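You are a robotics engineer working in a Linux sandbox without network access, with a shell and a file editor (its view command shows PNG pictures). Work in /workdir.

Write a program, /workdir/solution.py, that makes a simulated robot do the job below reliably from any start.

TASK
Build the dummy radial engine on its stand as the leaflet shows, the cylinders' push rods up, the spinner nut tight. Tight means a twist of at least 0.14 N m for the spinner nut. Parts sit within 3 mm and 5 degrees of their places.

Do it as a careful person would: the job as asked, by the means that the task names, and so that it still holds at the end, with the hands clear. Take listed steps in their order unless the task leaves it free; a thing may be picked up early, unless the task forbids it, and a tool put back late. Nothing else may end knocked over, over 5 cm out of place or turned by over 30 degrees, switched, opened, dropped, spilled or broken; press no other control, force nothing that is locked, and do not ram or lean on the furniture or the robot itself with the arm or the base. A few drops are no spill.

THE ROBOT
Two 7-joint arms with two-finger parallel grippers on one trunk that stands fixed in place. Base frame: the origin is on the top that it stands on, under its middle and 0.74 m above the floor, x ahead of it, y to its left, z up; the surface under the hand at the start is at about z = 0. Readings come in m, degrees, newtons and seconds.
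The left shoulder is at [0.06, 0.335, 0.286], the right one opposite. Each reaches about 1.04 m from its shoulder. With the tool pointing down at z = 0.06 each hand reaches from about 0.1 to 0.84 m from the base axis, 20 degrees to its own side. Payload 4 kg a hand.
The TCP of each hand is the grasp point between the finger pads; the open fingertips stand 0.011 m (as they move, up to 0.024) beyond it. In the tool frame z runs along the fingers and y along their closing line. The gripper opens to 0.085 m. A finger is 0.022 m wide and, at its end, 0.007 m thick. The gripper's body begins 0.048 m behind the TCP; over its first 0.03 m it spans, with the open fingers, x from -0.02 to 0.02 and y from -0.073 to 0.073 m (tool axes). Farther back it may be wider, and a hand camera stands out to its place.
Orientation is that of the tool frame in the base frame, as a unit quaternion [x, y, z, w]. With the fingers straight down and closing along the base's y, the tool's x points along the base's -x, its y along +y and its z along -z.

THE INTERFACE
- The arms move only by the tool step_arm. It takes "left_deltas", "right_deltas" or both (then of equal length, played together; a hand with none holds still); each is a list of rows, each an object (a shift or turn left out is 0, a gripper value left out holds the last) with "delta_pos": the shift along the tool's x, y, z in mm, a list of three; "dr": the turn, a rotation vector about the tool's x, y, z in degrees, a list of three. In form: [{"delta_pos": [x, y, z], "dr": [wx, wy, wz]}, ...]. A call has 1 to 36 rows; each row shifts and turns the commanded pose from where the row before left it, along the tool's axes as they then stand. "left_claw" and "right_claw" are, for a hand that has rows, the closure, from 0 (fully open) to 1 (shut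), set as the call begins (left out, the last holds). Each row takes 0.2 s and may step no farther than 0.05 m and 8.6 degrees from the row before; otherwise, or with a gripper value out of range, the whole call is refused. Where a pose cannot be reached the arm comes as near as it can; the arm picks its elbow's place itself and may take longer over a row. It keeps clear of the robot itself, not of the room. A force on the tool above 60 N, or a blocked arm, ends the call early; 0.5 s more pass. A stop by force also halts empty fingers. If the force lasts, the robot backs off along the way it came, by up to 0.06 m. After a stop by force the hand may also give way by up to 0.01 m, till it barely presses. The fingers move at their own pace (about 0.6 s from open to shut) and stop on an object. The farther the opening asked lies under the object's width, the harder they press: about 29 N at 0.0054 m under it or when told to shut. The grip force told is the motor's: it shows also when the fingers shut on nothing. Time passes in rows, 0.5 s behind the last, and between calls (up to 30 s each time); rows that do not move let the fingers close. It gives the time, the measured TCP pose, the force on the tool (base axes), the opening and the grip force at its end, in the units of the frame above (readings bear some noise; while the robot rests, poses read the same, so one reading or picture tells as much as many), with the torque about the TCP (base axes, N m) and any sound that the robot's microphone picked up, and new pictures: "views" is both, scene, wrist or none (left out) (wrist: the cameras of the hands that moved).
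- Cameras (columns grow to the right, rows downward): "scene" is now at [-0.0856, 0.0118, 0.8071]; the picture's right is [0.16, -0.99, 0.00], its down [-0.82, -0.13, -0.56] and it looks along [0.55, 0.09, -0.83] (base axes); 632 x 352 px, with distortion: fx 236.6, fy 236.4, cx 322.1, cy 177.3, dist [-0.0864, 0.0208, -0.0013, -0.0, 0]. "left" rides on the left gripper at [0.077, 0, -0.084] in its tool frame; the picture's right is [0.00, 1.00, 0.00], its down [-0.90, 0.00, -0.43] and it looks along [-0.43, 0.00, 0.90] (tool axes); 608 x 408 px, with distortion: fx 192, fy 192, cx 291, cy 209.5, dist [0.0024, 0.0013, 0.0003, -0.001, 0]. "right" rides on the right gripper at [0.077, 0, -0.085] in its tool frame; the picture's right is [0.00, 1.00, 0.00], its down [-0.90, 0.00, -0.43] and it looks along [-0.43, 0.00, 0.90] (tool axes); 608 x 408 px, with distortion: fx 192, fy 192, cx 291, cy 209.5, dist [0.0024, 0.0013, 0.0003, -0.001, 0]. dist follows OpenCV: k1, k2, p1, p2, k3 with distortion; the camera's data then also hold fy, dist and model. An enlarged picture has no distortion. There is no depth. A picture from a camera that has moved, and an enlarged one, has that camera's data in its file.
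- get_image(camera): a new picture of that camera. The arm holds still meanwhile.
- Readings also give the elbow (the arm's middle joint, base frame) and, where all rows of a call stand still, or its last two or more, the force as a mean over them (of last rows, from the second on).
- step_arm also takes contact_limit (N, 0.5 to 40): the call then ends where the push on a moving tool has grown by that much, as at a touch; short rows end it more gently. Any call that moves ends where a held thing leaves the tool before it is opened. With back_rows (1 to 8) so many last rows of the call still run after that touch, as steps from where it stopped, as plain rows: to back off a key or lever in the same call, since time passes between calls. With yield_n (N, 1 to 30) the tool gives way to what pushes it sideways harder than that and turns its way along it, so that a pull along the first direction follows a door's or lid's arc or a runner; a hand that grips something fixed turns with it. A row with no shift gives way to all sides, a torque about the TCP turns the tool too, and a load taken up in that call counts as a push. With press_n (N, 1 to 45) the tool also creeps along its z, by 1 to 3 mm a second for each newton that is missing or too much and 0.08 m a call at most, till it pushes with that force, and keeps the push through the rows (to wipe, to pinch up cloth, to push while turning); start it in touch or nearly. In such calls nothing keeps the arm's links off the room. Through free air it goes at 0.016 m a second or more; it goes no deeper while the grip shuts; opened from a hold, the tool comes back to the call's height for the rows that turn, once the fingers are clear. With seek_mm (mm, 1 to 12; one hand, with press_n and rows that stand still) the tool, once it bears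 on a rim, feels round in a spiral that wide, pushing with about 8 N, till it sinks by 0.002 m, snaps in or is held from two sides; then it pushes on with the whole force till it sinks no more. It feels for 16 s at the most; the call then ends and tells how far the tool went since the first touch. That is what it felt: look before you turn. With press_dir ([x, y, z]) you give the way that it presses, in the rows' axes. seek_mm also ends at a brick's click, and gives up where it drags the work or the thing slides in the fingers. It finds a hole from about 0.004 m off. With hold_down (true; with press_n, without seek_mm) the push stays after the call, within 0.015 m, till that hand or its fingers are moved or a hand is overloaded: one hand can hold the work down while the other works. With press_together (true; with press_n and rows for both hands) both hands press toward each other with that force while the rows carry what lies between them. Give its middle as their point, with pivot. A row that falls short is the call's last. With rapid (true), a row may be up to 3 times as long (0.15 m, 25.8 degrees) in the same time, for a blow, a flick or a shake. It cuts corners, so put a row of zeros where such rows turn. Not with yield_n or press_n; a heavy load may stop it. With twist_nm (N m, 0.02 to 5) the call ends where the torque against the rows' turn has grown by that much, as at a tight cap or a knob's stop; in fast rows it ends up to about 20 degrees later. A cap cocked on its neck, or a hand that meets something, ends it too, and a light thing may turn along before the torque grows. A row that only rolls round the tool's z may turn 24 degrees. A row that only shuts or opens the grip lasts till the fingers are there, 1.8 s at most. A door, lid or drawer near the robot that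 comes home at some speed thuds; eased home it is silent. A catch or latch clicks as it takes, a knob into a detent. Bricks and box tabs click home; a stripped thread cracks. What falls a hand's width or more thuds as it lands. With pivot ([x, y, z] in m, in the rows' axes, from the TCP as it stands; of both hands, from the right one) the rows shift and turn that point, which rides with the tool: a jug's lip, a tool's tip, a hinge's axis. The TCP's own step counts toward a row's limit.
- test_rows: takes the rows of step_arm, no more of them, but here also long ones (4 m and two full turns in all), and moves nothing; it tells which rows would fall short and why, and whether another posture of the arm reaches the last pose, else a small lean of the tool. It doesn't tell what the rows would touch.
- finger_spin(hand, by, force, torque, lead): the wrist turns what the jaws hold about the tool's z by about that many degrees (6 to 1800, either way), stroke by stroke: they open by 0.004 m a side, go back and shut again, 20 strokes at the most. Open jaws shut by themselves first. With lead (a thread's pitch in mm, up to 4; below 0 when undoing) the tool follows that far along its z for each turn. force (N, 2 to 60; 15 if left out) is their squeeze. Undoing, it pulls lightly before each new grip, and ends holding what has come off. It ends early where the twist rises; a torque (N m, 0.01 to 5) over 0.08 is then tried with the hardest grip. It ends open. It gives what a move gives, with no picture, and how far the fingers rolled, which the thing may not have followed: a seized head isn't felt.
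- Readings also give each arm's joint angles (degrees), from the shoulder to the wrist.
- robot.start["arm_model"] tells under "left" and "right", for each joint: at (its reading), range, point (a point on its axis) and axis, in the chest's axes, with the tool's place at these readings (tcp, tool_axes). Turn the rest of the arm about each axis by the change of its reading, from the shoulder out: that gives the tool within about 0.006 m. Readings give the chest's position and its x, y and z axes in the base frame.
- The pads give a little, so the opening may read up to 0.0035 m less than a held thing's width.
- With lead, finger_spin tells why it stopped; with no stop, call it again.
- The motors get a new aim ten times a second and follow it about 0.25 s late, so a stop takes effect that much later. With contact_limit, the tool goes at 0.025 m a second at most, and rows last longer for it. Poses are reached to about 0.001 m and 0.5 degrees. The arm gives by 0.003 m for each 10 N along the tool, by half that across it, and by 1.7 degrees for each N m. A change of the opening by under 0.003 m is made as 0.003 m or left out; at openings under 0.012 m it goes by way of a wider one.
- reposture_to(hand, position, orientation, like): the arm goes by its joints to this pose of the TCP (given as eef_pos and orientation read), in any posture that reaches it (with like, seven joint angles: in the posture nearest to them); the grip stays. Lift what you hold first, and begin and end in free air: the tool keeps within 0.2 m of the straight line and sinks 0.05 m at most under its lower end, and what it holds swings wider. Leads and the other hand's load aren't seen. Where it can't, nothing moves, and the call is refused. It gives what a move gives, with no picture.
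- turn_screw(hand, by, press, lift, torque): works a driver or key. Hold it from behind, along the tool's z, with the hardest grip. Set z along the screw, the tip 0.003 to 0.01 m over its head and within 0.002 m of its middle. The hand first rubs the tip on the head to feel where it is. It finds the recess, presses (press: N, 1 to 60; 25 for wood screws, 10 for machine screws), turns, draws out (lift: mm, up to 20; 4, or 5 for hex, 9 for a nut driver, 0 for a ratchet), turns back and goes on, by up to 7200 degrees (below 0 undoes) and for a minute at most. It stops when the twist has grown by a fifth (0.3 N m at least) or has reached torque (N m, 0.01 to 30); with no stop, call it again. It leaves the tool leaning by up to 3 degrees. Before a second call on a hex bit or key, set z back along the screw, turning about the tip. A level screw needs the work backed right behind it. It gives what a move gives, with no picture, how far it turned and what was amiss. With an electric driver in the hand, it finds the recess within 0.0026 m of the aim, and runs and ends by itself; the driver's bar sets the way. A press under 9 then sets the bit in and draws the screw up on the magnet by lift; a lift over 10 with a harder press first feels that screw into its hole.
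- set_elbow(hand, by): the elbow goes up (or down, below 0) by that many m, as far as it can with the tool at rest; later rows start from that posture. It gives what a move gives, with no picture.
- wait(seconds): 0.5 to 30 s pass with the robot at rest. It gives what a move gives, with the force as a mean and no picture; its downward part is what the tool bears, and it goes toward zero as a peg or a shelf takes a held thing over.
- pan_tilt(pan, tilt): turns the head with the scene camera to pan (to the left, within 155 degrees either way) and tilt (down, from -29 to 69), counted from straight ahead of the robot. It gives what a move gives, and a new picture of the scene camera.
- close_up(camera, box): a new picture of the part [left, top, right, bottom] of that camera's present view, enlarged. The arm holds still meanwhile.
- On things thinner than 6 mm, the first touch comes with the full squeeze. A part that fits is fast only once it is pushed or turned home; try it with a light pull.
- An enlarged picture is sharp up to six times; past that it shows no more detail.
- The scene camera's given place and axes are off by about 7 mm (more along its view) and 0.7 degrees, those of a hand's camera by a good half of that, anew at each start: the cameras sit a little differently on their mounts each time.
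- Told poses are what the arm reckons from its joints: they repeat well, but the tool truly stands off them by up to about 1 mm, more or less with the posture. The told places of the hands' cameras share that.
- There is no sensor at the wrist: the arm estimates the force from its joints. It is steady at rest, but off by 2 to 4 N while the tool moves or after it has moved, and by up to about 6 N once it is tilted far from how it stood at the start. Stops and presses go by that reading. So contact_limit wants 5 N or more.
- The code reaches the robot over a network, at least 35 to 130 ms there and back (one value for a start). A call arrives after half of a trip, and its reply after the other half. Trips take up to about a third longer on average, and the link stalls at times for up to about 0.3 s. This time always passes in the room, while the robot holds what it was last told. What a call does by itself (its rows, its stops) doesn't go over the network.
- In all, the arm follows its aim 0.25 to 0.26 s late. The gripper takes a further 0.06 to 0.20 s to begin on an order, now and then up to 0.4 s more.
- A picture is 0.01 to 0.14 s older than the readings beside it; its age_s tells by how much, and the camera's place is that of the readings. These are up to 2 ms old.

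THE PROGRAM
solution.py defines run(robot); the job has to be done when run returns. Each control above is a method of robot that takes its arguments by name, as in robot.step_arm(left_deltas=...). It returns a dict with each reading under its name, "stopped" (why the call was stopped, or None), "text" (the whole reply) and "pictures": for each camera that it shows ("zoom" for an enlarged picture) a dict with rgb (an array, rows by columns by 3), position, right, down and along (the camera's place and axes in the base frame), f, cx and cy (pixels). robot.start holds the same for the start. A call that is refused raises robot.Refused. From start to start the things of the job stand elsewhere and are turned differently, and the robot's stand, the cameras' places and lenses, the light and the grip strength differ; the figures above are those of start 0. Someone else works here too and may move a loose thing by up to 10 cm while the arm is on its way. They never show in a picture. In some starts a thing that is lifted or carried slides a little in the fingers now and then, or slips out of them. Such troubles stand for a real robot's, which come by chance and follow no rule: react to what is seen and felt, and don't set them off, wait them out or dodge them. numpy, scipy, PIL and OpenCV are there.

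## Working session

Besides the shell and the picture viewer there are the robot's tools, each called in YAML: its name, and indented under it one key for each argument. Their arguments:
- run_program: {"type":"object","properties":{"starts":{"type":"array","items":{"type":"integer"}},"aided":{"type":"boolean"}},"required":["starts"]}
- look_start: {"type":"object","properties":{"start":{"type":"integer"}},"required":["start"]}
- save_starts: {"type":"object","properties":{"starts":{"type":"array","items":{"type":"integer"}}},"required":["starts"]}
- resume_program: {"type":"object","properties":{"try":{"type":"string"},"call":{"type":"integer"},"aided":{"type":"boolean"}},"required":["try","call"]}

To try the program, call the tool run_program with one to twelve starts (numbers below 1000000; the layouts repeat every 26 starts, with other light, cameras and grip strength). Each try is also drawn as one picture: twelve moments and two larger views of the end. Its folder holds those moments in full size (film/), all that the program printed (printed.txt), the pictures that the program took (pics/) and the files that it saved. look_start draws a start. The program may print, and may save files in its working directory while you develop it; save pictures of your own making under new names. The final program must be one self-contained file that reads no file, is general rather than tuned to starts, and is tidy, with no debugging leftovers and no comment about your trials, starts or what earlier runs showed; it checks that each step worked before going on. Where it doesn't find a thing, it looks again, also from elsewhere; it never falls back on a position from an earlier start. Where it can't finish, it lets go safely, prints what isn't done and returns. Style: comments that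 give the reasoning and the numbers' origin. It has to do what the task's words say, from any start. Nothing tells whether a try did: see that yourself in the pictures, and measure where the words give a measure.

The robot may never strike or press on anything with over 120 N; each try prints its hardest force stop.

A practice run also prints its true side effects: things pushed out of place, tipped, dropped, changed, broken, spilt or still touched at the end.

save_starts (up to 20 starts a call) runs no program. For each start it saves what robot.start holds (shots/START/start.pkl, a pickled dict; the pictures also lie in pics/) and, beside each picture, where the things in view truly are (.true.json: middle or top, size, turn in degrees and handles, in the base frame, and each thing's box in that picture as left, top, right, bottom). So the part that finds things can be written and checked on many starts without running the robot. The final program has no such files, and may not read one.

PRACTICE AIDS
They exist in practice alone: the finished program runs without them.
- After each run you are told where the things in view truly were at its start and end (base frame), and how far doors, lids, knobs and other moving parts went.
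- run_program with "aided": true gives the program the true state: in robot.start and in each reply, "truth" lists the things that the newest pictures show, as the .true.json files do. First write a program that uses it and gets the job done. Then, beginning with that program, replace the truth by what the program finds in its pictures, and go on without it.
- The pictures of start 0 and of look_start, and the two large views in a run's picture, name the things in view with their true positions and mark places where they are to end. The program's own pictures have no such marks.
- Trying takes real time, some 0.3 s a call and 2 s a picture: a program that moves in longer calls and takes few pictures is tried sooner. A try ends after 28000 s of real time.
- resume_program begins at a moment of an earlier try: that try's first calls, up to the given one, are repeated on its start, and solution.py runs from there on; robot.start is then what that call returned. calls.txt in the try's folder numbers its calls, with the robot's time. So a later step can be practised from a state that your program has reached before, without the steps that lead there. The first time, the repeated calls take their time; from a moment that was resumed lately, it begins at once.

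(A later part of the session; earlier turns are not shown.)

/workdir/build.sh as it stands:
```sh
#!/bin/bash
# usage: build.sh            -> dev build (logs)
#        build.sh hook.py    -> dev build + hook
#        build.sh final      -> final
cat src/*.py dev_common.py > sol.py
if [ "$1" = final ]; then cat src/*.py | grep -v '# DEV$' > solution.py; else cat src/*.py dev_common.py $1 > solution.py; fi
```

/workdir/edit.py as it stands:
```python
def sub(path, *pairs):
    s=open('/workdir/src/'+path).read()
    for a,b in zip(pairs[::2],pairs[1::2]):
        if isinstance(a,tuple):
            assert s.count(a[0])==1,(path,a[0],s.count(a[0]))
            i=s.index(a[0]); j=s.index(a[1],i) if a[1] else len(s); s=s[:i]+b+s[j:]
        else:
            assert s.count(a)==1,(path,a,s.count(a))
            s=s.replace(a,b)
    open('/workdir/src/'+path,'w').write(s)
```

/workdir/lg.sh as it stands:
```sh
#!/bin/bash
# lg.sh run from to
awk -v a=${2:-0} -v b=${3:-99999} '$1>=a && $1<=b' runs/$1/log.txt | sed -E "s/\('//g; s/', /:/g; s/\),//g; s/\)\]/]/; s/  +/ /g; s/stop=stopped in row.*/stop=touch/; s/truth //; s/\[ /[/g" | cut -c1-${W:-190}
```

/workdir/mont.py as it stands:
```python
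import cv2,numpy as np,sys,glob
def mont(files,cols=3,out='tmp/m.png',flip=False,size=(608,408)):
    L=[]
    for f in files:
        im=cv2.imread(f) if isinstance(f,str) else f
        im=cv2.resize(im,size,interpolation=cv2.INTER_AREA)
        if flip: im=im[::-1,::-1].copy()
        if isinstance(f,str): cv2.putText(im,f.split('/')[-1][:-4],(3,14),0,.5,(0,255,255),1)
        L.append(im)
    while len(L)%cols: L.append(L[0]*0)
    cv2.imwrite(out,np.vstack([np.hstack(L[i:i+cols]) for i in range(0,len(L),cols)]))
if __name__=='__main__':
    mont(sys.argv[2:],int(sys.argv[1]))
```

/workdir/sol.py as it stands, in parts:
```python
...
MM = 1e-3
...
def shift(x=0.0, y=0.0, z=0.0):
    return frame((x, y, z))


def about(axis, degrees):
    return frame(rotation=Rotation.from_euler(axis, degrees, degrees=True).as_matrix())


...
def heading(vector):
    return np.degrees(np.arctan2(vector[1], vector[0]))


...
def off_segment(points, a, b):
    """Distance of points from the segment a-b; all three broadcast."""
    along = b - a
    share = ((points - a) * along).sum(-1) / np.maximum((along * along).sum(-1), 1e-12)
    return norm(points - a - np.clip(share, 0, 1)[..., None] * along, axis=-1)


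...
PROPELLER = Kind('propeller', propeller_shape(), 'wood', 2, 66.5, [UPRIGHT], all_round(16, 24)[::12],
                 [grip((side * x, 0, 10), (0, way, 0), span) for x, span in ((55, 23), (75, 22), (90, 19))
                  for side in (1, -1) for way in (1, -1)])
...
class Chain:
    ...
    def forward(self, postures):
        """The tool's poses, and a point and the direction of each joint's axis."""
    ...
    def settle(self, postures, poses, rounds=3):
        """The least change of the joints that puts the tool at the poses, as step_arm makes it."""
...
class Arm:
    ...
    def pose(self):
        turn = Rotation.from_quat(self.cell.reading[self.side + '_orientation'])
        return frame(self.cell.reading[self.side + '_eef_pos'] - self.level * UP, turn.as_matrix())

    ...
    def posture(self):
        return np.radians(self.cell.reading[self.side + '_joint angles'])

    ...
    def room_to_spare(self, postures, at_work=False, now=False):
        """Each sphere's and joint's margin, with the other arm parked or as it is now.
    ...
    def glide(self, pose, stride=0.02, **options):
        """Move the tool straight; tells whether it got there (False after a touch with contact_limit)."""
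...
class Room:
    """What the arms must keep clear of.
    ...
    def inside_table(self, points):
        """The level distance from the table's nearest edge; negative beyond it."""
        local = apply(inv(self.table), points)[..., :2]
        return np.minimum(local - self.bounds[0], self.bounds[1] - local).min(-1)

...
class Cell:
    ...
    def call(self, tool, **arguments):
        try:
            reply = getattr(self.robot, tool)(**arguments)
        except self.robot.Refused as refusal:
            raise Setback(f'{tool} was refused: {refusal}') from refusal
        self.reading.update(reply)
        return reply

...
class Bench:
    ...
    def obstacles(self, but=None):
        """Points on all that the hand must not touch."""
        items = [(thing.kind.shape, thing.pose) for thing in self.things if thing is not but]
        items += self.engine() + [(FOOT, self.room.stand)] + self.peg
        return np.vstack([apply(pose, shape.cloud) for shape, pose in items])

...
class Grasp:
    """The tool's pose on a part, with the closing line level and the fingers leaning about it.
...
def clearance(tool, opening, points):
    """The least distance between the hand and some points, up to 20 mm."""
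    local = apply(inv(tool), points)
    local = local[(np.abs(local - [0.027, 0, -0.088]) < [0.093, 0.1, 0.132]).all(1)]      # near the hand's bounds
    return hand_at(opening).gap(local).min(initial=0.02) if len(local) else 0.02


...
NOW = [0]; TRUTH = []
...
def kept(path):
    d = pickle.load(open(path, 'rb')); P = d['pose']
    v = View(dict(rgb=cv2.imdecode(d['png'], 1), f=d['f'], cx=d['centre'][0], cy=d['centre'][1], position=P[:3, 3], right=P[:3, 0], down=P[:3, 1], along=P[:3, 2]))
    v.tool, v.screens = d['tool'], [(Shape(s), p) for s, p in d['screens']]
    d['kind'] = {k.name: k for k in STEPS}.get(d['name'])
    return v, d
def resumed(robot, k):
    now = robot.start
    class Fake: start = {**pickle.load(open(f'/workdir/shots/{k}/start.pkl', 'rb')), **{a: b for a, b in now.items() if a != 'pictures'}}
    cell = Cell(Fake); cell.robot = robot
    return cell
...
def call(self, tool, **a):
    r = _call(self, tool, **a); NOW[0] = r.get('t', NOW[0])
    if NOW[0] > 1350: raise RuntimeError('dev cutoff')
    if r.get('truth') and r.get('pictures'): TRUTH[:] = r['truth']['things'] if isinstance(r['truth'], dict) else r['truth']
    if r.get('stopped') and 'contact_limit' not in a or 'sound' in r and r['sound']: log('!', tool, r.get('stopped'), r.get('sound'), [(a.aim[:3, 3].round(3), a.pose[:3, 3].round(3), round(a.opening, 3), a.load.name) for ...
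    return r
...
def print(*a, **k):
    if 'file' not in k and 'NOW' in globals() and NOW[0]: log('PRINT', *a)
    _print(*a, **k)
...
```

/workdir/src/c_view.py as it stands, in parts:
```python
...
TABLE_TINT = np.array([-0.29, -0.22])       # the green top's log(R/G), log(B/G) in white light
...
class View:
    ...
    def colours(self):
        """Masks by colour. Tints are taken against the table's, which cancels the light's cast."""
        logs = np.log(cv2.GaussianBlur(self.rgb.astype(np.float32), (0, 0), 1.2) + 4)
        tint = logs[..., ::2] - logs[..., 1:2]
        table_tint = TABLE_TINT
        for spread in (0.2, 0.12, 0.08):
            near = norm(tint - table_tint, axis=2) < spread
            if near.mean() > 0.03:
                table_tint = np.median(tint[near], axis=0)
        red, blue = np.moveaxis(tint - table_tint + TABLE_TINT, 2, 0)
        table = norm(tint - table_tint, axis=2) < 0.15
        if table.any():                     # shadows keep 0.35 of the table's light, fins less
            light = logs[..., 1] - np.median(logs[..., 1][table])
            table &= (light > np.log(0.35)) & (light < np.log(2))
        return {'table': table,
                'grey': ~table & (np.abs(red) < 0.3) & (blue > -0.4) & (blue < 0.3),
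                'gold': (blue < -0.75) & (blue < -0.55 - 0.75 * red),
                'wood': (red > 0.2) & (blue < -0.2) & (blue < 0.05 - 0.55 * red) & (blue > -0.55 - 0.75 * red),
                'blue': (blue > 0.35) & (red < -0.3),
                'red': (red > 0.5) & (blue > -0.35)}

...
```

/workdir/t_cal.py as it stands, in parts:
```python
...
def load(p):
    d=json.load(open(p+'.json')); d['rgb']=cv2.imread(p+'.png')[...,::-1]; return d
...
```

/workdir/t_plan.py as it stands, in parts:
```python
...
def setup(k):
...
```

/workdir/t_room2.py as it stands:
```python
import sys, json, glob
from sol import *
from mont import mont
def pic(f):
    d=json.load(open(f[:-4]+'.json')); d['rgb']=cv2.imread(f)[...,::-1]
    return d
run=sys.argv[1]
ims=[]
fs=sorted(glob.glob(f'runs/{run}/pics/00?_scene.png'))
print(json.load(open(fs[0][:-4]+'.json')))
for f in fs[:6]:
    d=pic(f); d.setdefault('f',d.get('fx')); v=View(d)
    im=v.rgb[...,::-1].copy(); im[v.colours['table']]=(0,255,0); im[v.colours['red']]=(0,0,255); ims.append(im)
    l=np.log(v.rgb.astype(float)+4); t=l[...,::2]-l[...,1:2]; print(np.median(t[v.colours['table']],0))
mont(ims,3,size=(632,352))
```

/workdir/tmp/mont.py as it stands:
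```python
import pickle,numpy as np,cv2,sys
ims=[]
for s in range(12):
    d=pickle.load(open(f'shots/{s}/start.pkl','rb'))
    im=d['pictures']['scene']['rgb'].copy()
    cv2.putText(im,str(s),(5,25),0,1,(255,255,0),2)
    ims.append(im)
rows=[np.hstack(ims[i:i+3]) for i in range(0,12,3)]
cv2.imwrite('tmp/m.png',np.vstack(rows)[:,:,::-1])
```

View /workdir/tmp/m.png

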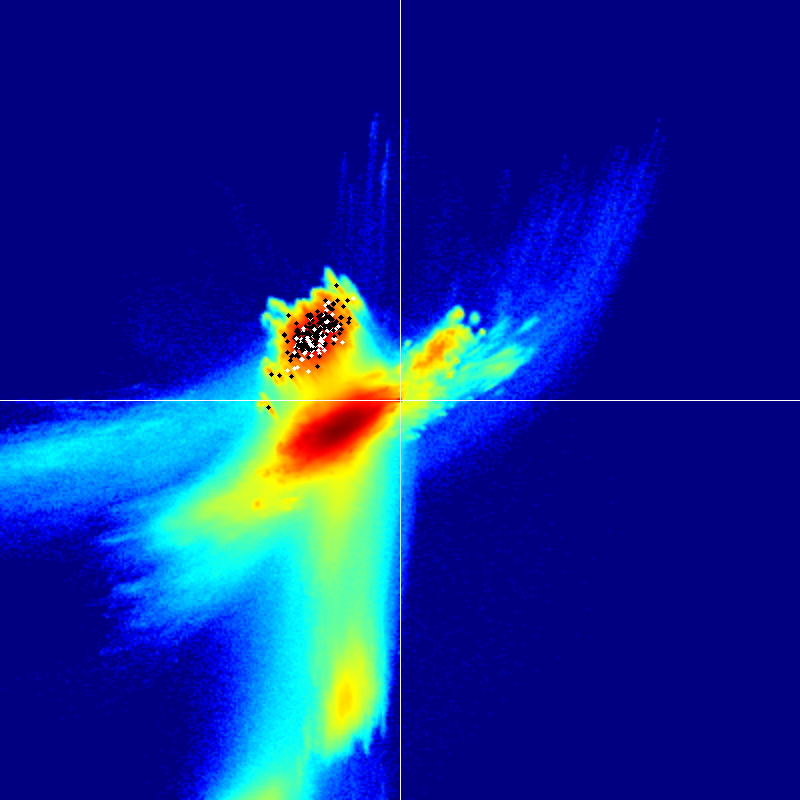

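```bash
cd /workdir && python - <<'EOF'
from edit import sub
sub('c_view.py', ("        table_tint = TABLE_TINT\n", "        if table.any():"), """        # A cast trades red for blue; whatever it is, the green top has less of the two together than all else.
        table, table_tint = (tint.sum(2) < -0.25) & (np.ptp(tint, axis=2) < 0.5), TABLE_TINT
        for spread in (0.12, 0.08, 0.15):
            if table.mean() > 0.03:
                table_tint = np.median(tint[table], axis=0)
            table = norm(tint - table_tint, axis=2) < spread
        red, blue = np.moveaxis(tint - table_tint + TABLE_TINT, 2, 0)
""")
EOF
./build.sh; python t_room2.py 020_start41 | tail -6
for r in 45 56 64 5 8; do echo == $r; grep -n -i -m3 refus runs/020_start$r/log.txt | cut -c1-330;  done; grep -i -m2 -B2 refus runs/020_start45/calls.txt | cut -c1-400; tail -3 runs/020_start64/calls.txt | cut -c1-300
```

```text
[-0.07342747 -0.28163976]
[-0.0703808  -0.27721077]
[-0.07550755 -0.28163976]
[-0.07796154 -0.27958486]
[-0.07663323 -0.28438718]
[-0.07275935 -0.28163976]
== 45
103:466 PRINT Setback: reposture_to was refused: it found no way there; nothing moved.
104:469 PRINT Setback: reposture_to was refused: it found no way there; nothing moved.
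105:471 PRINT Setback: reposture_to was refused: it found no way there; nothing moved.
== 56
124:519 PRINT Setback: reposture_to was refused: it found no way there; nothing moved.
125:524 PRINT Setback: reposture_to was refused: it found no way there; nothing moved.
126:526 PRINT Setback: reposture_to was refused: it found no way there; nothing moved.
== 64
166:622 PRINT Setback: reposture_to was refused: it found no way there; nothing moved.
168:628 PRINT Setback: reposture_to was refused: it found no way there; nothing moved.
170:635 PRINT Setback: reposture_to was refused: it found no way there; nothing moved.
== 5
217:810 PRINT Setback: reposture_to was refused: it found no way there; nothing moved.
225:833 PRINT Setback: reposture_to was refused: it found no way there; nothing moved.
233:856 PRINT Setback: reposture_to was refused: it found no way there; nothing moved.
== 8
117:418 PRINT Setback: reposture_to was refused: it found no way there; nothing moved.
458 784.6 s reposture_to
459 787.8 s reposture_to
460 791.0 s reposture_to
```

```bash
cd /workdir && W=170 ./lg.sh 020_start45 400 475; echo; W=170 ./lg.sh 020_start56 490 560; echo; W=170 ./lg.sh 020_start64 600 630; echo; W=170 ./lg.sh 020_start5 780 815; awk '$2>450 && $2<480' runs/020_start45/calls.txt
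```

```text
412 gone spinner nut [0.67 -0.125 0.013]
412 survey 52 2
412 found 53 cylinder yaw 161 up 1.00 m 2.54 [0.631 -0.24 0.015] [cyl:3.44 cyl:3.24 spi:2.21] finned c d=[1. 0.6 0.4] yaw 162.0 tilt 0
412 found 54 spinner nut yaw 30 up 0.00 m 1.70 [0.673 -0.127 0.013] [spi:2.6 spi:2.34 dri:2.25] spinner d=[0.7 0.6 0. ] yaw 22.0 tilt 90
412 glide margin [0.059]
420 shut z=28.8 off=[[0.1 0.29 -0.08] [-0.13 -0.09 0.08]] F=[-1.1 -0.1 1.1] w=25.9 stop=None
427 held 55 cylinder 1.35 [[-0.01 -0.36 -0.15] [-0.02 -0.19 0.65]] w=25.9 finned c d=[0.2 0.9 -0.3] yaw -168.0 tilt 1
433 depth [[-1.15 0.22 0.33] [-0.13 0.21 -0.02]] [0.3 0.5 2.4] True
436 FITTED 56 cylinder 0.86 [[-0.45 0.59 0.41] [0.35 -0.18 -0.4 ]] finned c d=[-0.9 0.3 0.3] yaw -167.0 tilt 0
441 survey 57 2
441 found 58 spinner nut yaw -151 up -0.00 m 1.84 [0.673 -0.13 0.013] [spi:2.74 spi:2.73 spi:2.44] spinner d=[1. -2. -0.] yaw 22.0 tilt 90
441 found 59 None [0.532 -0.195 0.012] [cyl:1.54 spi:1.5 spi:1.5] finned c d=[25.6 26. -47. ] yaw -13.0 tilt 0
441 PLAN cylinder right [0.155 -0.265 0.015] span 26 leans [30.] play 0.016 cost 93 fetch 
456 survey 60 1
456 found 61 cylinder yaw -142 up 1.00 m 2.36 [0.155 -0.264 0.015] [cyl:3.26 cyl:3.08 spi:2.25] finned c d=[0.8 0.6 0.4] yaw -141.0 tilt 0
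456 glide margin [0.019]
462 shut z=31.3 off=[[0.21 -0.25 -0.23] [-0.09 0.03 -0.08]] F=[0.7 -1.3 1.3] w=25.7 stop=None
466 PRINT Setback: reposture_to was refused: it found no way there; nothing moved.
469 PRINT Setback: reposture_to was refused: it found no way there; nothing moved.
471 PRINT Setback: reposture_to was refused: it found no way there; nothing moved.
474 PRINT Setback: reposture_to was refused: it found no way there; nothing moved.

491 depth [[-0.11 0.33 0.47] [-0.02 -0.02 -0.14]] [0.6 0.2 0.1] True
494 FITTED 72 cover 0.88 [[-0.37 0.23 0.42] [-0.05 0.02 0. ]] crankcas d=[227.2 24.7 67.5] yaw 40.0 tilt 0
495 PLAN ignition ring left [0.067 0.228 0.005] span 46 leans [30.] play 0.016 cost 31 
512 survey 73 1
512 found 74 ignition ring yaw -0 up 1.00 m 2.67 [0.068 0.228 0.005] [ign:3.57 ign:3.37] ignition d=[-0.6 0.4 0. ] yaw -107.0 tilt 0
512 glide margin [0.]
518 shut z=26.2 off=[[-0.5 -0.06 -0.07] [0.14 0.25 -0.21]] F=[0. 0.7 1.9] w=44.9 stop=None
519 PRINT Setback: reposture_to was refused: it found no way there; nothing moved.
524 PRINT Setback: reposture_to was refused: it found no way there; nothing moved.
526 PRINT Setback: reposture_to was refused: it found no way there; nothing moved.
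529 PRINT Setback: reposture_to was refused: it found no way there; nothing moved.
532 PRINT Setback: reposture_to was refused: it found no way there; nothing moved.
534 PRINT Setback: reposture_to was refused: it found no way there; nothing moved.
537 PRINT Setback: reposture_to was refused: it found no way there; nothing moved.
540 PRINT Setback: reposture_to was refused: it found no way there; nothing moved.
542 PRINT Setback: reposture_to was refused: it found no way there; nothing moved.
545 PRINT Setback: reposture_to was refused: it found no way there; nothing moved.
548 PRINT Setback: reposture_to was refused: it found no way there; nothing moved.
551 PRINT Setback: reposture_to was refused: it found no way there; nothing moved.
553 PRINT Setback: reposture_to was refused: it found no way there; nothing moved.

600 FITTED 91 washer 0.86 [[-0.25 -0.22 0.22] [-0. 0.05 -0.01]] propelle d=[0.9 -0. -0.5] yaw 2.0 tilt 0
601 PLAN spinner nut right [0.152 0.123 0.016] span 26 leans [0.] play 0.016 cost 5 
610 survey 92 1
610 found 93 spinner nut yaw -5 up -0.16 m 1.51 [0.15 0.123 0.013] [spi:2.41 spi:2.39 spi:2.3] spinner d=[0.8 1.4 0.7] yaw 119.0 tilt 99
610 PLAN spinner nut right [0.15 0.123 0.013] span 26 leans [60. -39.] play 0.016 cost 131 fetch 
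622 PRINT Setback: reposture_to was refused: it found no way there; nothing moved.
625 PLAN spinner nut right [0.15 0.123 0.013] span 26 leans [60. -39.] play 0.016 cost 137 fetch 
628 PRINT Setback: reposture_to was refused: it found no way there; nothing moved.

788 held 103 spinner nut 1.04 [[-0.24 -0. -0.37] [0. 0.01 0.01]] w=25.2 spinner d=[-3. 0.9 -3.6] yaw -111.0 tilt 5
791 set down z=22.8 off=[[0.19 -0. -0.14] [0.13 0.03 0.22]] F=[0.6 0.4 0.3] w=25.2 stop=None
794 PLAN spinner nut left [0.66 0.27 0.016] span 26 leans [0.] play 0.016 cost 2 
803 survey 104 1
803 found 105 spinner nut yaw 86 up 1.00 m 1.90 [0.662 0.27 0.017] [spi:2.8 spi:2.22 spi:1.96] spinner d=[0.3 0.5 -0.5] yaw -112.0 tilt 0
803 glide margin [0.057]
809 shut z=27.6 off=[[-0.1 0.24 -0.53] [0.07 -0.09 0.06]] F=[0.3 -0.9 0.5] w=26.0 stop=None
810 PRINT Setback: reposture_to was refused: it found no way there; nothing moved.
236 455.0 s reposture_to
237 456.0 s step_arm
238 456.1 s get_image
239 456.3 s close_up
240 459.1 s step_arm
241 461.4 s step_arm
242 462.4 s step_arm
243 464.0 s step_arm
244 466.0 s reposture_to
245 468.6 s wait
246 471.4 s wait
247 474.1 s wait
248 476.9 s wait
249 479.7 s wait
```

```bash
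cd /workdir && cat > h2.py <<'EOF'
def run(robot):
    import os
    k = K_START
    cell = resumed(robot, k % 26); NOW[0] = 1
    arm = cell.arms[SIDE]
    cell.room = Room(shift(5, 5, .043), shift(5, 5, 0), about('z', 0), [(-5, -5), (5, 5)])
    def info(q):
        m = arm.room_to_spare(q[None], at_work=True, now=True)[0]
        return f'{np.degrees(q).round()} least {m.min():.3f}@{m.argmin()}'
    print('at', arm.pose[:3, 3], info(arm.posture), 'other', np.degrees(cell.arms[1 - SIDE].posture).round())
    def go(q, tag=''):
        T = arm.chain.forward(q[None])[0][0]
        line = arm.chain.forward(np.linspace(arm.posture, q, 30))[0]; way = line[:, :3, 3]
        s = f'{tag} {T[:3,3].round(3)} {info(q)} stray {off_segment(way, way[0], way[-1]).max():.3f} sink {min(way[[0,-1],2]) - way[:,2].min():.3f}'
        try:
            t = cell.reading['t']
            cell.call('reposture_to', hand=arm.side, position=T[:3, 3].tolist(), orientation=Rotation.from_matrix(T[:3, :3]).as_quat().tolist(), like=np.degrees(q).tolist())
            print('OK ', s, np.degrees(arm.posture).round(), round(cell.reading['t'] - t, 1)); return True
        except Setback as e:
            print('REF', s); return False
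    for k in range(8):
        q = arm.chain.settle(arm.posture[None], shift(z=0.01) @ arm.pose)[0][0]
        if go(q, 'up1'): break
        q = arm.chain.settle(arm.posture[None], shift(0.1, 0, 0.03) @ arm.pose)[0][0]
        if go(q, 'out'): break
        arm.aim = arm.pose; arm.glide(shift(0.015, 0, 0.0) @ arm.aim)
        print('glided', info(arm.posture))
    for goal in ([0, 20, 0, 100, 0, 60, 0],):
        b = np.radians(goal)
        for share in 1, .5, .25, .1:
            if go(arm.posture + share * (b - arm.posture), f'share {share}'): break
EOF
(echo "K_START, SIDE = 45, 1"; cat h2.py) > tmp/h.py; ./build.sh tmp/h.py
```

```text
(no output)
```

resume_program:
  try: "020_start45"
  call: 244

```text
start 45: the program ran to its end; ended at 476 s after 2 calls; force stops 0; side effects: radial cylinder1 is still touched; picture: runs/026_start45/film.png
truly, at the start (base frame, m): finned cylinder middle [0.355, -0.283, 0.015], turned -17.0 degrees; finned cylinder middle [0.154, -0.265, 0.015], turned -141.0 degrees; finned cylinder middle [0.071, -0.101, 0.015], turned -156.0 degrees; finned cylinder middle [0.24, -0.083, 0.015], turned 162.0 degrees; finned cylinder middle [0.243, -0.162, 0.015], turned 111.0 degrees; finned cylinder middle [0.259, -0.382, 0.015], turned 94.0 degrees; finned cylinder middle [0.15, -0.183, 0.015], turned 106.0 degrees; crankcase cover middle [0.843, -0.33, 0.015], turned -172.0 degrees; ignition ring middle [0.794, -0.096, 0.005], turned -177.0 degrees; drive hub middle [0.744, -0.363, 0.006], turned 96.0 degrees; wooden propeller middle [0.467, -0.356, 0.006], turned -179.0 degrees; propeller washer middle [0.644, -0.396, 0.016], turned -35.0 degrees; spinner nut middle [0.672, -0.128, 0.013], turned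 22.0 degrees; leaflet middle [0.445, 0.084, 0.133], turned 9.0 degrees; washer peg middle [0.644, -0.396, 0.011], turned -35.0 degrees
truly, at the end (base frame, m): finned cylinder middle [0.506, -0.221, 0.059], turned -13.0 degrees; finned cylinder middle [0.479, -0.329, 0.194], turned 1.0 degrees; finned cylinder middle [0.071, -0.101, 0.015], turned -156.0 degrees; finned cylinder middle [0.393, -0.22, 0.059], turned -167.0 degrees; finned cylinder middle [0.45, -0.149, 0.059], turned 90.0 degrees; finned cylinder middle [0.259, -0.382, 0.015], turned 94.0 degrees; finned cylinder middle [0.404, -0.171, 0.059], turned 141.0 degrees; crankcase cover middle [0.843, -0.33, 0.015], turned -172.0 degrees; ignition ring middle [0.794, -0.096, 0.005], turned -177.0 degrees; drive hub middle [0.744, -0.363, 0.006], turned 96.0 degrees; wooden propeller middle [0.467, -0.356, 0.006], turned -179.0 degrees; propeller washer middle [0.644, -0.396, 0.016], turned -35.0 degrees; spinner nut middle [0.672, -0.128, 0.013], turned 22.0 degrees; washer peg middle [0.644, -0.396, 0.011], turned -35.0 degrees; leaflet middle [0.445, 0.084, 0.133], turned 9.0 degrees
at [ 0.1697 -0.2551  0.2303] [-21.  17. -68. 123.  10.  80. 162.] least 0.009@14 other [  8.  -0.   8.  90.   0.  20. -51.]
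OK  up1 [ 0.17  -0.255  0.24 ] [-23.  15. -69. 122.   9.  82. 164.] least 0.010@14 stray 0.000 sink 0.000 [-23.  15. -69. 122.   9.  82. 164.] 0.9
OK  share 1 [ 0.476 -0.329  0.215] [  0.  20.   0. 100.   0.  60.   0.] least 0.205@8 stray 0.055 sink 0.007 [ -1.  20.  -2. 100.   1.  60.  -0.] 8.9
```

```bash
cd /workdir && cat t_plan.py; python - <<'EOF'
import pickle, numpy as np, glob
print(np.array([[pickle.load(open(d+'/start.pkl','rb'))[s+'_joint angles'][5] for s in('left','right')] for d in glob.glob('shots/*')]).min(0))
EOF
ls runs/020_start3/ | head -80 | tr '\n' ' '; grep -n propeller runs/020_start*/log.txt | grep -E "PLAN|held|Setb" | cut -c1-170 | head -40
```

```text
import pickle, time, sys
from sol import *
import sol; sol.log=lambda *a:None
ST=pickle.load(open('/workdir/tmp/stands.pkl','rb'))
def setup(k):
    class R:
        Refused=ValueError
        start=pickle.load(open(f'/workdir/shots/{k}/start.pkl','rb'))
    cell=Cell(R); p,table,bounds=ST[k]
    things,lf=true_things(k)
    cell.room=Room(frame(p-[.002,0,0])@about('z',round(heading(table[:3,1])/5)*5),frame(np.r_[lf['centre'][:2],0])@about('z',lf['yaw']+180)@shift(y=.0965),table,bounds)
    for arm in cell.arms:
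        def tt(goals,arm=arm):
            goals=np.array(goals)
            cell.reading[arm.side+'_joint angles']=np.degrees(goals[0]); T=arm.chain.forward(goals[:1])[0][0]
            cell.reading[arm.side+'_eef_pos']=T[:3,3]; cell.reading[arm.side+'_orientation']=Rotation.from_matrix(T[:3,:3]).as_quat(); arm.aim=T
        arm.travel_to=tt; arm.park(); cell.reading[arm.side+'_gripper_width']=.04
    b=Bench(cell); b.things=things
    for t in things:
        t.merit=2
        if t.kind is WASHER: b.peg=[(PEG,frame(t.pose[:3,3]*[1,1,0]))]
    return cell,b,Planner(b)
if __name__=='__main__':
  for k in map(int,sys.argv[1:]):
    cell,b,pl=setup(k); out=[]; t0=time.time(); tm=0
    for n in range(40):
        if len(b.fitted)==13: break
        kind=b.due
        t=time.time(); p=pl.clear_rim() or pl.plan([x for x in b.things if x.kind is kind]); tm=max(tm,time.time()-t)
        if p is None:
            bad=[x for x in b.things if x.kind is kind]
            out.append(f'NONE:{kind.name}{[x.middle.round(2).tolist()[:2] for x in bad]}'); b.things.remove(bad[0]); b.fitted.append(Thing(kind,pl.seats(kind)[0])); continue
        g=p.grasp; kind=p.thing.kind
        if p.fetch or abs(g.leans[0])>1 or p.play<.01: out.append(f"{kind.name[:4]}{'' if p.arm is pl.builder else '(H)'}{g.leans[0]:+.0f}{'F'*p.fetch}{'' if g.rights else 'L'}{'!'*(p.play<.01)}{'d'*(len(p.way)>3)}")
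        if not p.fetch:
            b.things.remove(p.thing); b.fitted.append(Thing(kind,p.goal[0]))
            if kind is PROPELLER: cell.room.posts.append((0.118, 0.125))
        else: p.thing.pose=p.goal[0]
    print(k,' '.join(out),f'[{time.time()-t0:.0f}s max {tm:.0f}]',flush=True)
[77.2 75.8]
calls.txt film film.png k002_found.pkl k003_found.pkl k004_found.pkl k005_found.pkl k006_found.pkl k007_found.pkl k008_found.pkl k009_found.pkl k010_found.pkl k011_found.pkl k012_found.pkl k013_found.pkl k014_found.pkl k016_found.pkl k018_found.pkl k020_found.pkl k021_held.pkl k023_found.pkl k026_found.pkl k027_found.pkl k029_found.pkl k031_found.pkl k032_found.pkl k033_held.pkl k036_found.pkl k037_found.pkl k038_held.pkl k041_found.pkl k042_found.pkl k043_held.pkl k046_found.pkl k047_held.pkl k050_found.pkl k051_held.pkl k054_found.pkl k055_found.pkl k056_held.pkl k059_found.pkl k060_found.pkl k062_found.pkl k063_found.pkl k065_found.pkl k066_found.pkl k068_found.pkl k069_found.pkl k070_found.pkl k072_found.pkl k075_found.pkl k076_found.pkl k077_found.pkl k079_found.pkl k080_found.pkl k081_found.pkl k082_found.pkl k083_found.pkl k084_found.pkl k085_found.pkl k087_found.pkl k089_found.pkl k091_found.pkl k094_found.pkl k095_found.pkl k096_found.pkl k097_found.pkl k098_found.pkl k099_found.pkl k100_found.pkl k101_found.pkl k102_found.pkl k104_found.pkl k106_found.pkl k107_found.pkl k108_found.pkl k110_found.pkl k113_found.pkl log.txt pics runs/020_start3/log.txt:30:115 PLAN propeller left [0.433 0.278 0.006] span 22 leans [-0.] play 0.016 cost 101 fetch 
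runs/020_start3/log.txt:35:130 PRINT Setback: the fingers missed the propeller.
runs/020_start5/log.txt:41:147 PLAN propeller left [0.271 0.175 0.006] span 22 leans [15.] play 0.016 cost 118 fetch 
runs/020_start5/log.txt:46:165 PRINT Setback: the fingers missed the propeller.
runs/020_start5/log.txt:168:530 PLAN propeller left [0.651 0.106 0.006] span 24 leans [0.] play 0.016 cost 3  
runs/020_start5/log.txt:173:555 held 90 propeller 1.22 [[0.38 0.09 0.07] [ 0.02 -0.08  0.34]] w=24.0 truth wooden p d=[0.6 0.1 0.4] yaw 180.0 tilt 180
runs/020_start5/log.txt:175:575 ! step_arm stopped in row 3 (left hand): it sank and bears again, or is held from two sides; the commanded pose is now the measured one No
runs/020_start54/log.txt:121:428 PLAN propeller left [0.652 0.087 0.006] span 24 leans [-0.] play 0.016 cost 1  
runs/020_start54/log.txt:126:444 held 73 propeller 1.17 [[-0.61 -0.07 -0.06] [ 0.02  0.06 -0.07]] w=24.1 truth wooden p d=[-0.2 -0.1 -0.9] yaw -135.0 tilt 0
runs/020_start56/log.txt:23:80 PLAN propeller left [0.357 0.269 0.006] span 23 leans [15.] play 0.016 cost 105 fetch drawn
runs/020_start56/log.txt:28:94 PRINT Setback: the fingers missed the propeller.
runs/020_start56/log.txt:157:644 PLAN propeller left [0.581 0.116 0.006] span 24 leans [0.] play 0.016 cost 1  drawn
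runs/020_start56/log.txt:162:664 held 87 propeller 1.23 [[ 0.67 -0.07  0.08] [-0.   -0.2   1.06]] w=24.0 truth wooden p d=[-0.4  0.5 -0. ] yaw 0.0 tilt 180
runs/020_start6/log.txt:132:455 PLAN propeller left [0.621 0.349 0.006] span 24 leans [-0.] play 0.016 cost 2  
runs/020_start6/log.txt:137:472 held 79 propeller 1.27 [[-0.15 -0.14  0.04] [ 0.01 -0.19  0.81]] w=24.0 truth wooden p d=[ 0.6  0.1 -0.3] yaw 180.0 tilt 0
runs/020_start64/log.txt:142:537 PLAN propeller right [ 0.52  -0.382  0.006] span 24 leans [0.] play 0.016 cost 1  
runs/020_start64/log.txt:147:557 held 84 propeller 1.24 [[ 0.38 -0.12 -0.08] [0.02 0.14 0.  ]] w=24.1 truth wooden p d=[ 1.3  0.4 -0. ] yaw 0.0 tilt 0
runs/020_start64/log.txt:149:564 held 85 propeller 1.27 [[-0.26 -0.01  0.09] [ 0.01 -0.24  0.07]] w=24.1 truth wooden p d=[0.6 0.4 0.4] yaw 0.0 tilt 1
runs/020_start64/log.txt:151:571 held 86 propeller 1.24 [[0.02 0.16 0.03] [0.   0.01 0.61]] w=24.1 truth wooden p d=[ 0.6 -0.3  0.3] yaw 0.0 tilt 1
runs/020_start7/log.txt:56:208 PLAN propeller left [0.291 0.169 0.006] span 19 leans [15.] play 0.016 cost 124 fetch drawn
runs/020_start7/log.txt:61:220 PRINT Setback: the fingers missed the propeller.
runs/020_start7/log.txt:64:225 PLAN propeller left [0.285 0.171 0.006] span 19 leans [15.] play 0.016 cost 123 fetch 
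runs/020_start7/log.txt:69:237 PRINT Setback: the fingers missed the propeller.
runs/020_start7/log.txt:72:243 PLAN propeller left [0.28  0.173 0.006] span 19 leans [15.] play 0.016 cost 133 fetch 
runs/020_start7/log.txt:77:254 PRINT Setback: the fingers missed the propeller.
runs/020_start7/log.txt:186:645 PLAN propeller left [0.232 0.168 0.006] span 24 leans [15.] play 0.016 cost 18  
runs/020_start7/log.txt:191:666 held 104 propeller 1.36 [[0.82 0.05 0.2 ] [ 0.05  0.13 -0.14]] w=23.9 truth wooden p d=[-0.4  0.6  0.4] yaw 0.0 tilt 0
runs/020_start8/log.txt:171:588 PLAN propeller left [0.373 0.309 0.006] span 24 leans [0.] play 0.016 cost 1  
runs/020_start8/log.txt:176:608 held 87 propeller 1.29 [[-0.94 -0.02 -0.09] [ 0.01 -0.26  1.11]] w=24.1 truth wooden p d=[ 0.9  0.5 -0.4] yaw 0.0 tilt 0
runs/020_start8/log.txt:178:614 ! step_arm stopped in row 3 (left hand): it sank and bears again, or is held from two sides; the commanded pose is now the measured one No
```

```bash
cd /workdir && cat > t_prop.py <<'EOF'
from t_plan import *
for k in range(26):
    cell,b,pl=setup(k); t=[t for t in b.things if t.kind is PROPELLER]
    if not t: print(k,'none'); continue
    t=t[0]; rel=inv(cell.room.stand)@t.pose; r=norm(rel[:2,3]); ang=(heading(rel[:3,0])-heading(rel[:3,3]))%180-90
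    pts=b.obstacles(but=t)
    res=[]
    for lean in 0,15,-15,30,-30:
        g=Grasp(t,PROPELLER.grips[0],lean,False); res.append(round(clearance(t.pose@g.tool,g.span+8*MM,pts)/MM))
    print(k,'r',round(r/MM),'off tangent',round(ang),'az',round(heading(rel[:3,3])),'clear',res,'edge',round(cell.room.inside_table(t.middle)/MM))
EOF
python t_prop.py; python ovk.py 020_start3 21 2>&1 | tail -1; cat ovk.py; grep -n "propeller" runs/020_start{3,5,56,7}/log.txt | grep found | cut -c1-110 | head -30
```

```text
0 r 143 off tangent -19 az -160 clear [1, 6, -1, 5, -4] edge 120
1 r 192 off tangent -8 az -156 clear [20, 20, 20, 20, 20] edge 64
2 r 207 off tangent -10 az -160 clear [20, 20, 20, 20, 20] edge 60
3 r 123 off tangent -6 az 164 clear [-14, -14, -12, -15, -10] edge 123
4 r 117 off tangent -34 az -160 clear [-14, -12, -10, -10, -7] edge 141
5 r 131 off tangent 12 az -96 clear [-7, -8, -4, -11, -1] edge 236
6 r 221 off tangent 64 az 129 clear [20, 20, 20, 20, 1] edge 111
7 r 110 off tangent -2 az -94 clear [-3, -4, -4, -5, -7] edge 241
8 r 154 off tangent -15 az -170 clear [11, 16, 8, 20, 6] edge 89
9 r 149 off tangent -46 az -155 clear [12, 5, 19, -3, 20] edge 105
10 r 161 off tangent -42 az -155 clear [19, 20, 11, 20, 1] edge 95
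11 r 139 off tangent 40 az -133 clear [2, -3, 8, -9, 13] edge 156
12 r 188 off tangent -12 az -158 clear [20, 20, 20, 20, 20] edge 68
13 r 267 off tangent -48 az -134 clear [8, 8, 11, 8, 15] edge 57
14 r 187 off tangent -34 az -158 clear [20, 20, 20, 20, 10] edge 67
15 r 104 off tangent 25 az 156 clear [-6, -3, -9, -4, -14] edge 152
16 r 180 off tangent 2 az 166 clear [20, 20, 20, 20, 16] edge 76
17 r 199 off tangent -5 az -167 clear [18, 20, 17, 20, 16] edge 49
18 r 114 off tangent -9 az 174 clear [-9, -10, -7, -14, -6] edge 133
19 r 151 off tangent -5 az -174 clear [11, 13, 10, 15, 10] edge 94
20 r 211 off tangent -10 az -170 clear [20, 20, 20, 12, 20] edge 35
21 r 189 off tangent -15 az 171 clear [20, 20, 20, 20, 20] edge 54
22 r 246 off tangent -56 az -137 clear [20, 20, 20, 20, 13] edge 67
23 r 174 off tangent 0 az 169 clear [20, 20, 20, 20, 20] edge 69
24 r 208 off tangent 29 az 157 clear [20, 20, 20, 20, 20] edge 58
25 r 146 off tangent -48 az -146 clear [10, 3, 18, -4, 20] edge 130
import sys,glob
from sol import *
from mont import mont
def ov(run,n):
    f=glob.glob(f'runs/{run}/[kv]{int(n):03d}_*')[0]
    if f.endswith('jpg'): im=cv2.imread(f)
    else:
        v,d=kept(f); im=v.rgb[...,::-1].copy()
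        for key,col in (('guess',(0,255,255)),('fit',(255,0,255))):
            if d['kind'] and d.get(key) is not None:
                for u in v.expected_edges(d['kind'].shape,d[key])[1]: cv2.circle(im,tuple(np.clip(u,-999,9999).round().astype(int)),0,col,-1)
        if d['kind'] is None and 'blob' in d:
            cv2.drawContours(im,cv2.findContours(cv2.imdecode(d['blob'],0),cv2.RETR_EXTERNAL,cv2.CHAIN_APPROX_NONE)[0],-1,(0,0,255),1)
    cv2.putText(im,f'{run} {n}',(3,14),0,.5,(0,255,255),1); return im
if __name__=='__main__':
    L=[]
    for a in sys.argv[1:]:
        if '_' in a: run=a
        else: L.append(ov(run,a))
    mont(L,min(3,len(L)) if len(L)!=4 else 2)
runs/020_start3/log.txt:6:56 found 3 propeller yaw 158 up 1.00 m 2.06 [0.433 0.278 0.006] [('pro', 2.96), ('cy
runs/020_start3/log.txt:32:123 found 23 propeller yaw 158 up 1.00 m 2.62 [0.434 0.278 0.006] [('pro', 3.52), (
runs/020_start3/log.txt:40:148 found 26 propeller yaw 63 up 1.00 m 1.56 [0.65  0.307 0.006] [('pro', 2.25), ('
runs/020_start3/log.txt:104:374 found 65 propeller yaw 60 up 1.00 m 1.51 [0.653 0.311 0.006] [('pro', 2.19), (
runs/020_start3/log.txt:111:391 found 72 propeller yaw 61 up 1.00 m 1.66 [0.649 0.304 0.006] [('pro', 2.56), (
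runs/020_start3/log.txt:121:418 found 79 propeller yaw 60 up 1.00 m 1.87 [0.646 0.306 0.006] [('pro', 2.61), (
runs/020_start3/log.txt:129:434 found 87 propeller yaw 60 up 1.00 m 1.54 [0.646 0.304 0.006] [('pro', 2.37), (
runs/020_start3/log.txt:157:520 PRINT Not finished: no cylinder can be found and reached. Still to be fitted: 
runs/020_start5/log.txt:7:56 found 4 propeller yaw 96 up 1.00 m 2.11 [0.271 0.175 0.006] [('pro', 3.01)] truth
runs/020_start5/log.txt:43:158 found 33 propeller yaw 96 up 1.00 m 2.59 [0.27  0.175 0.006] [('pro', 3.49), ('
runs/020_start5/log.txt:53:188 found 38 propeller yaw 99 up 1.00 m 1.90 [0.652 0.106 0.006] [('pro', 2.8), ('c
runs/020_start5/log.txt:60:216 found 42 propeller yaw 100 up 1.00 m 2.36 [0.651 0.106 0.006] [('pro', 3.26), (
runs/020_start5/log.txt:170:539 found 89 propeller yaw 103 up 1.00 m 2.61 [0.652 0.106 0.006] [('pro', 3.51), 
runs/020_start56/log.txt:6:56 found 3 propeller yaw 166 up 1.00 m 2.04 [0.357 0.269 0.006] [('pro', 2.94)] tru
runs/020_start56/log.txt:25:87 found 21 propeller yaw 166 up 1.00 m 2.48 [0.358 0.269 0.006] [('pro', 3.38), (
runs/020_start56/log.txt:70:309 found 48 propeller yaw -2 up 1.00 m 2.27 [0.581 0.116 0.006] [('pro', 3.15)] t
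runs/020_start56/log.txt:159:649 found 86 propeller yaw -2 up 1.00 m 2.48 [0.581 0.117 0.006] [('pro', 3.38), 
runs/020_start7/log.txt:5:55 found 2 propeller yaw 84 up 1.00 m 2.08 [0.291 0.169 0.006] [('pro', 2.98)] truth
runs/020_start7/log.txt:58:213 found 37 propeller yaw -96 up 1.00 m 2.62 [0.291 0.17  0.006] [('pro', 3.52), (
runs/020_start7/log.txt:63:225 found 39 propeller yaw -95 up 1.00 m 2.33 [0.285 0.171 0.006] [('pro', 3.23), (
runs/020_start7/log.txt:66:230 found 41 propeller yaw 85 up 1.00 m 2.61 [0.286 0.171 0.006] [('pro', 3.51), ('
runs/020_start7/log.txt:71:243 found 43 propeller yaw 86 up 1.00 m 2.34 [0.28  0.173 0.006] [('pro', 3.24), ('
runs/020_start7/log.txt:74:247 found 45 propeller yaw -94 up 1.00 m 2.62 [0.28  0.173 0.006] [('pro', 3.52), (
runs/020_start7/log.txt:79:260 found 47 propeller yaw 103 up 1.00 m 2.12 [0.243 0.173 0.006] [('pro', 2.98), (
runs/020_start7/log.txt:176:618 found 96 propeller yaw 103 up 1.00 m 2.39 [0.232 0.168 0.006] [('pro', 3.21)] 
runs/020_start7/log.txt:188:652 found 103 propeller yaw -77 up 1.00 m 2.48 [0.232 0.168 0.006] [('pro', 3.38),
```

```bash
cd /workdir && python - <<'EOF'
from sol import *
from mont import mont
import glob
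L=[]
for run,n in (('020_start3',23),('020_start7',37),('020_start6',79),('020_start7',104),('020_start7',103),('020_start3',79)):
    v,d=kept(glob.glob(f'runs/{run}/k{n:03d}_*')[0]); L.append(v.rgb[...,::-1].copy())
mont(L,3)
EOF
```

```text
(no output)
```

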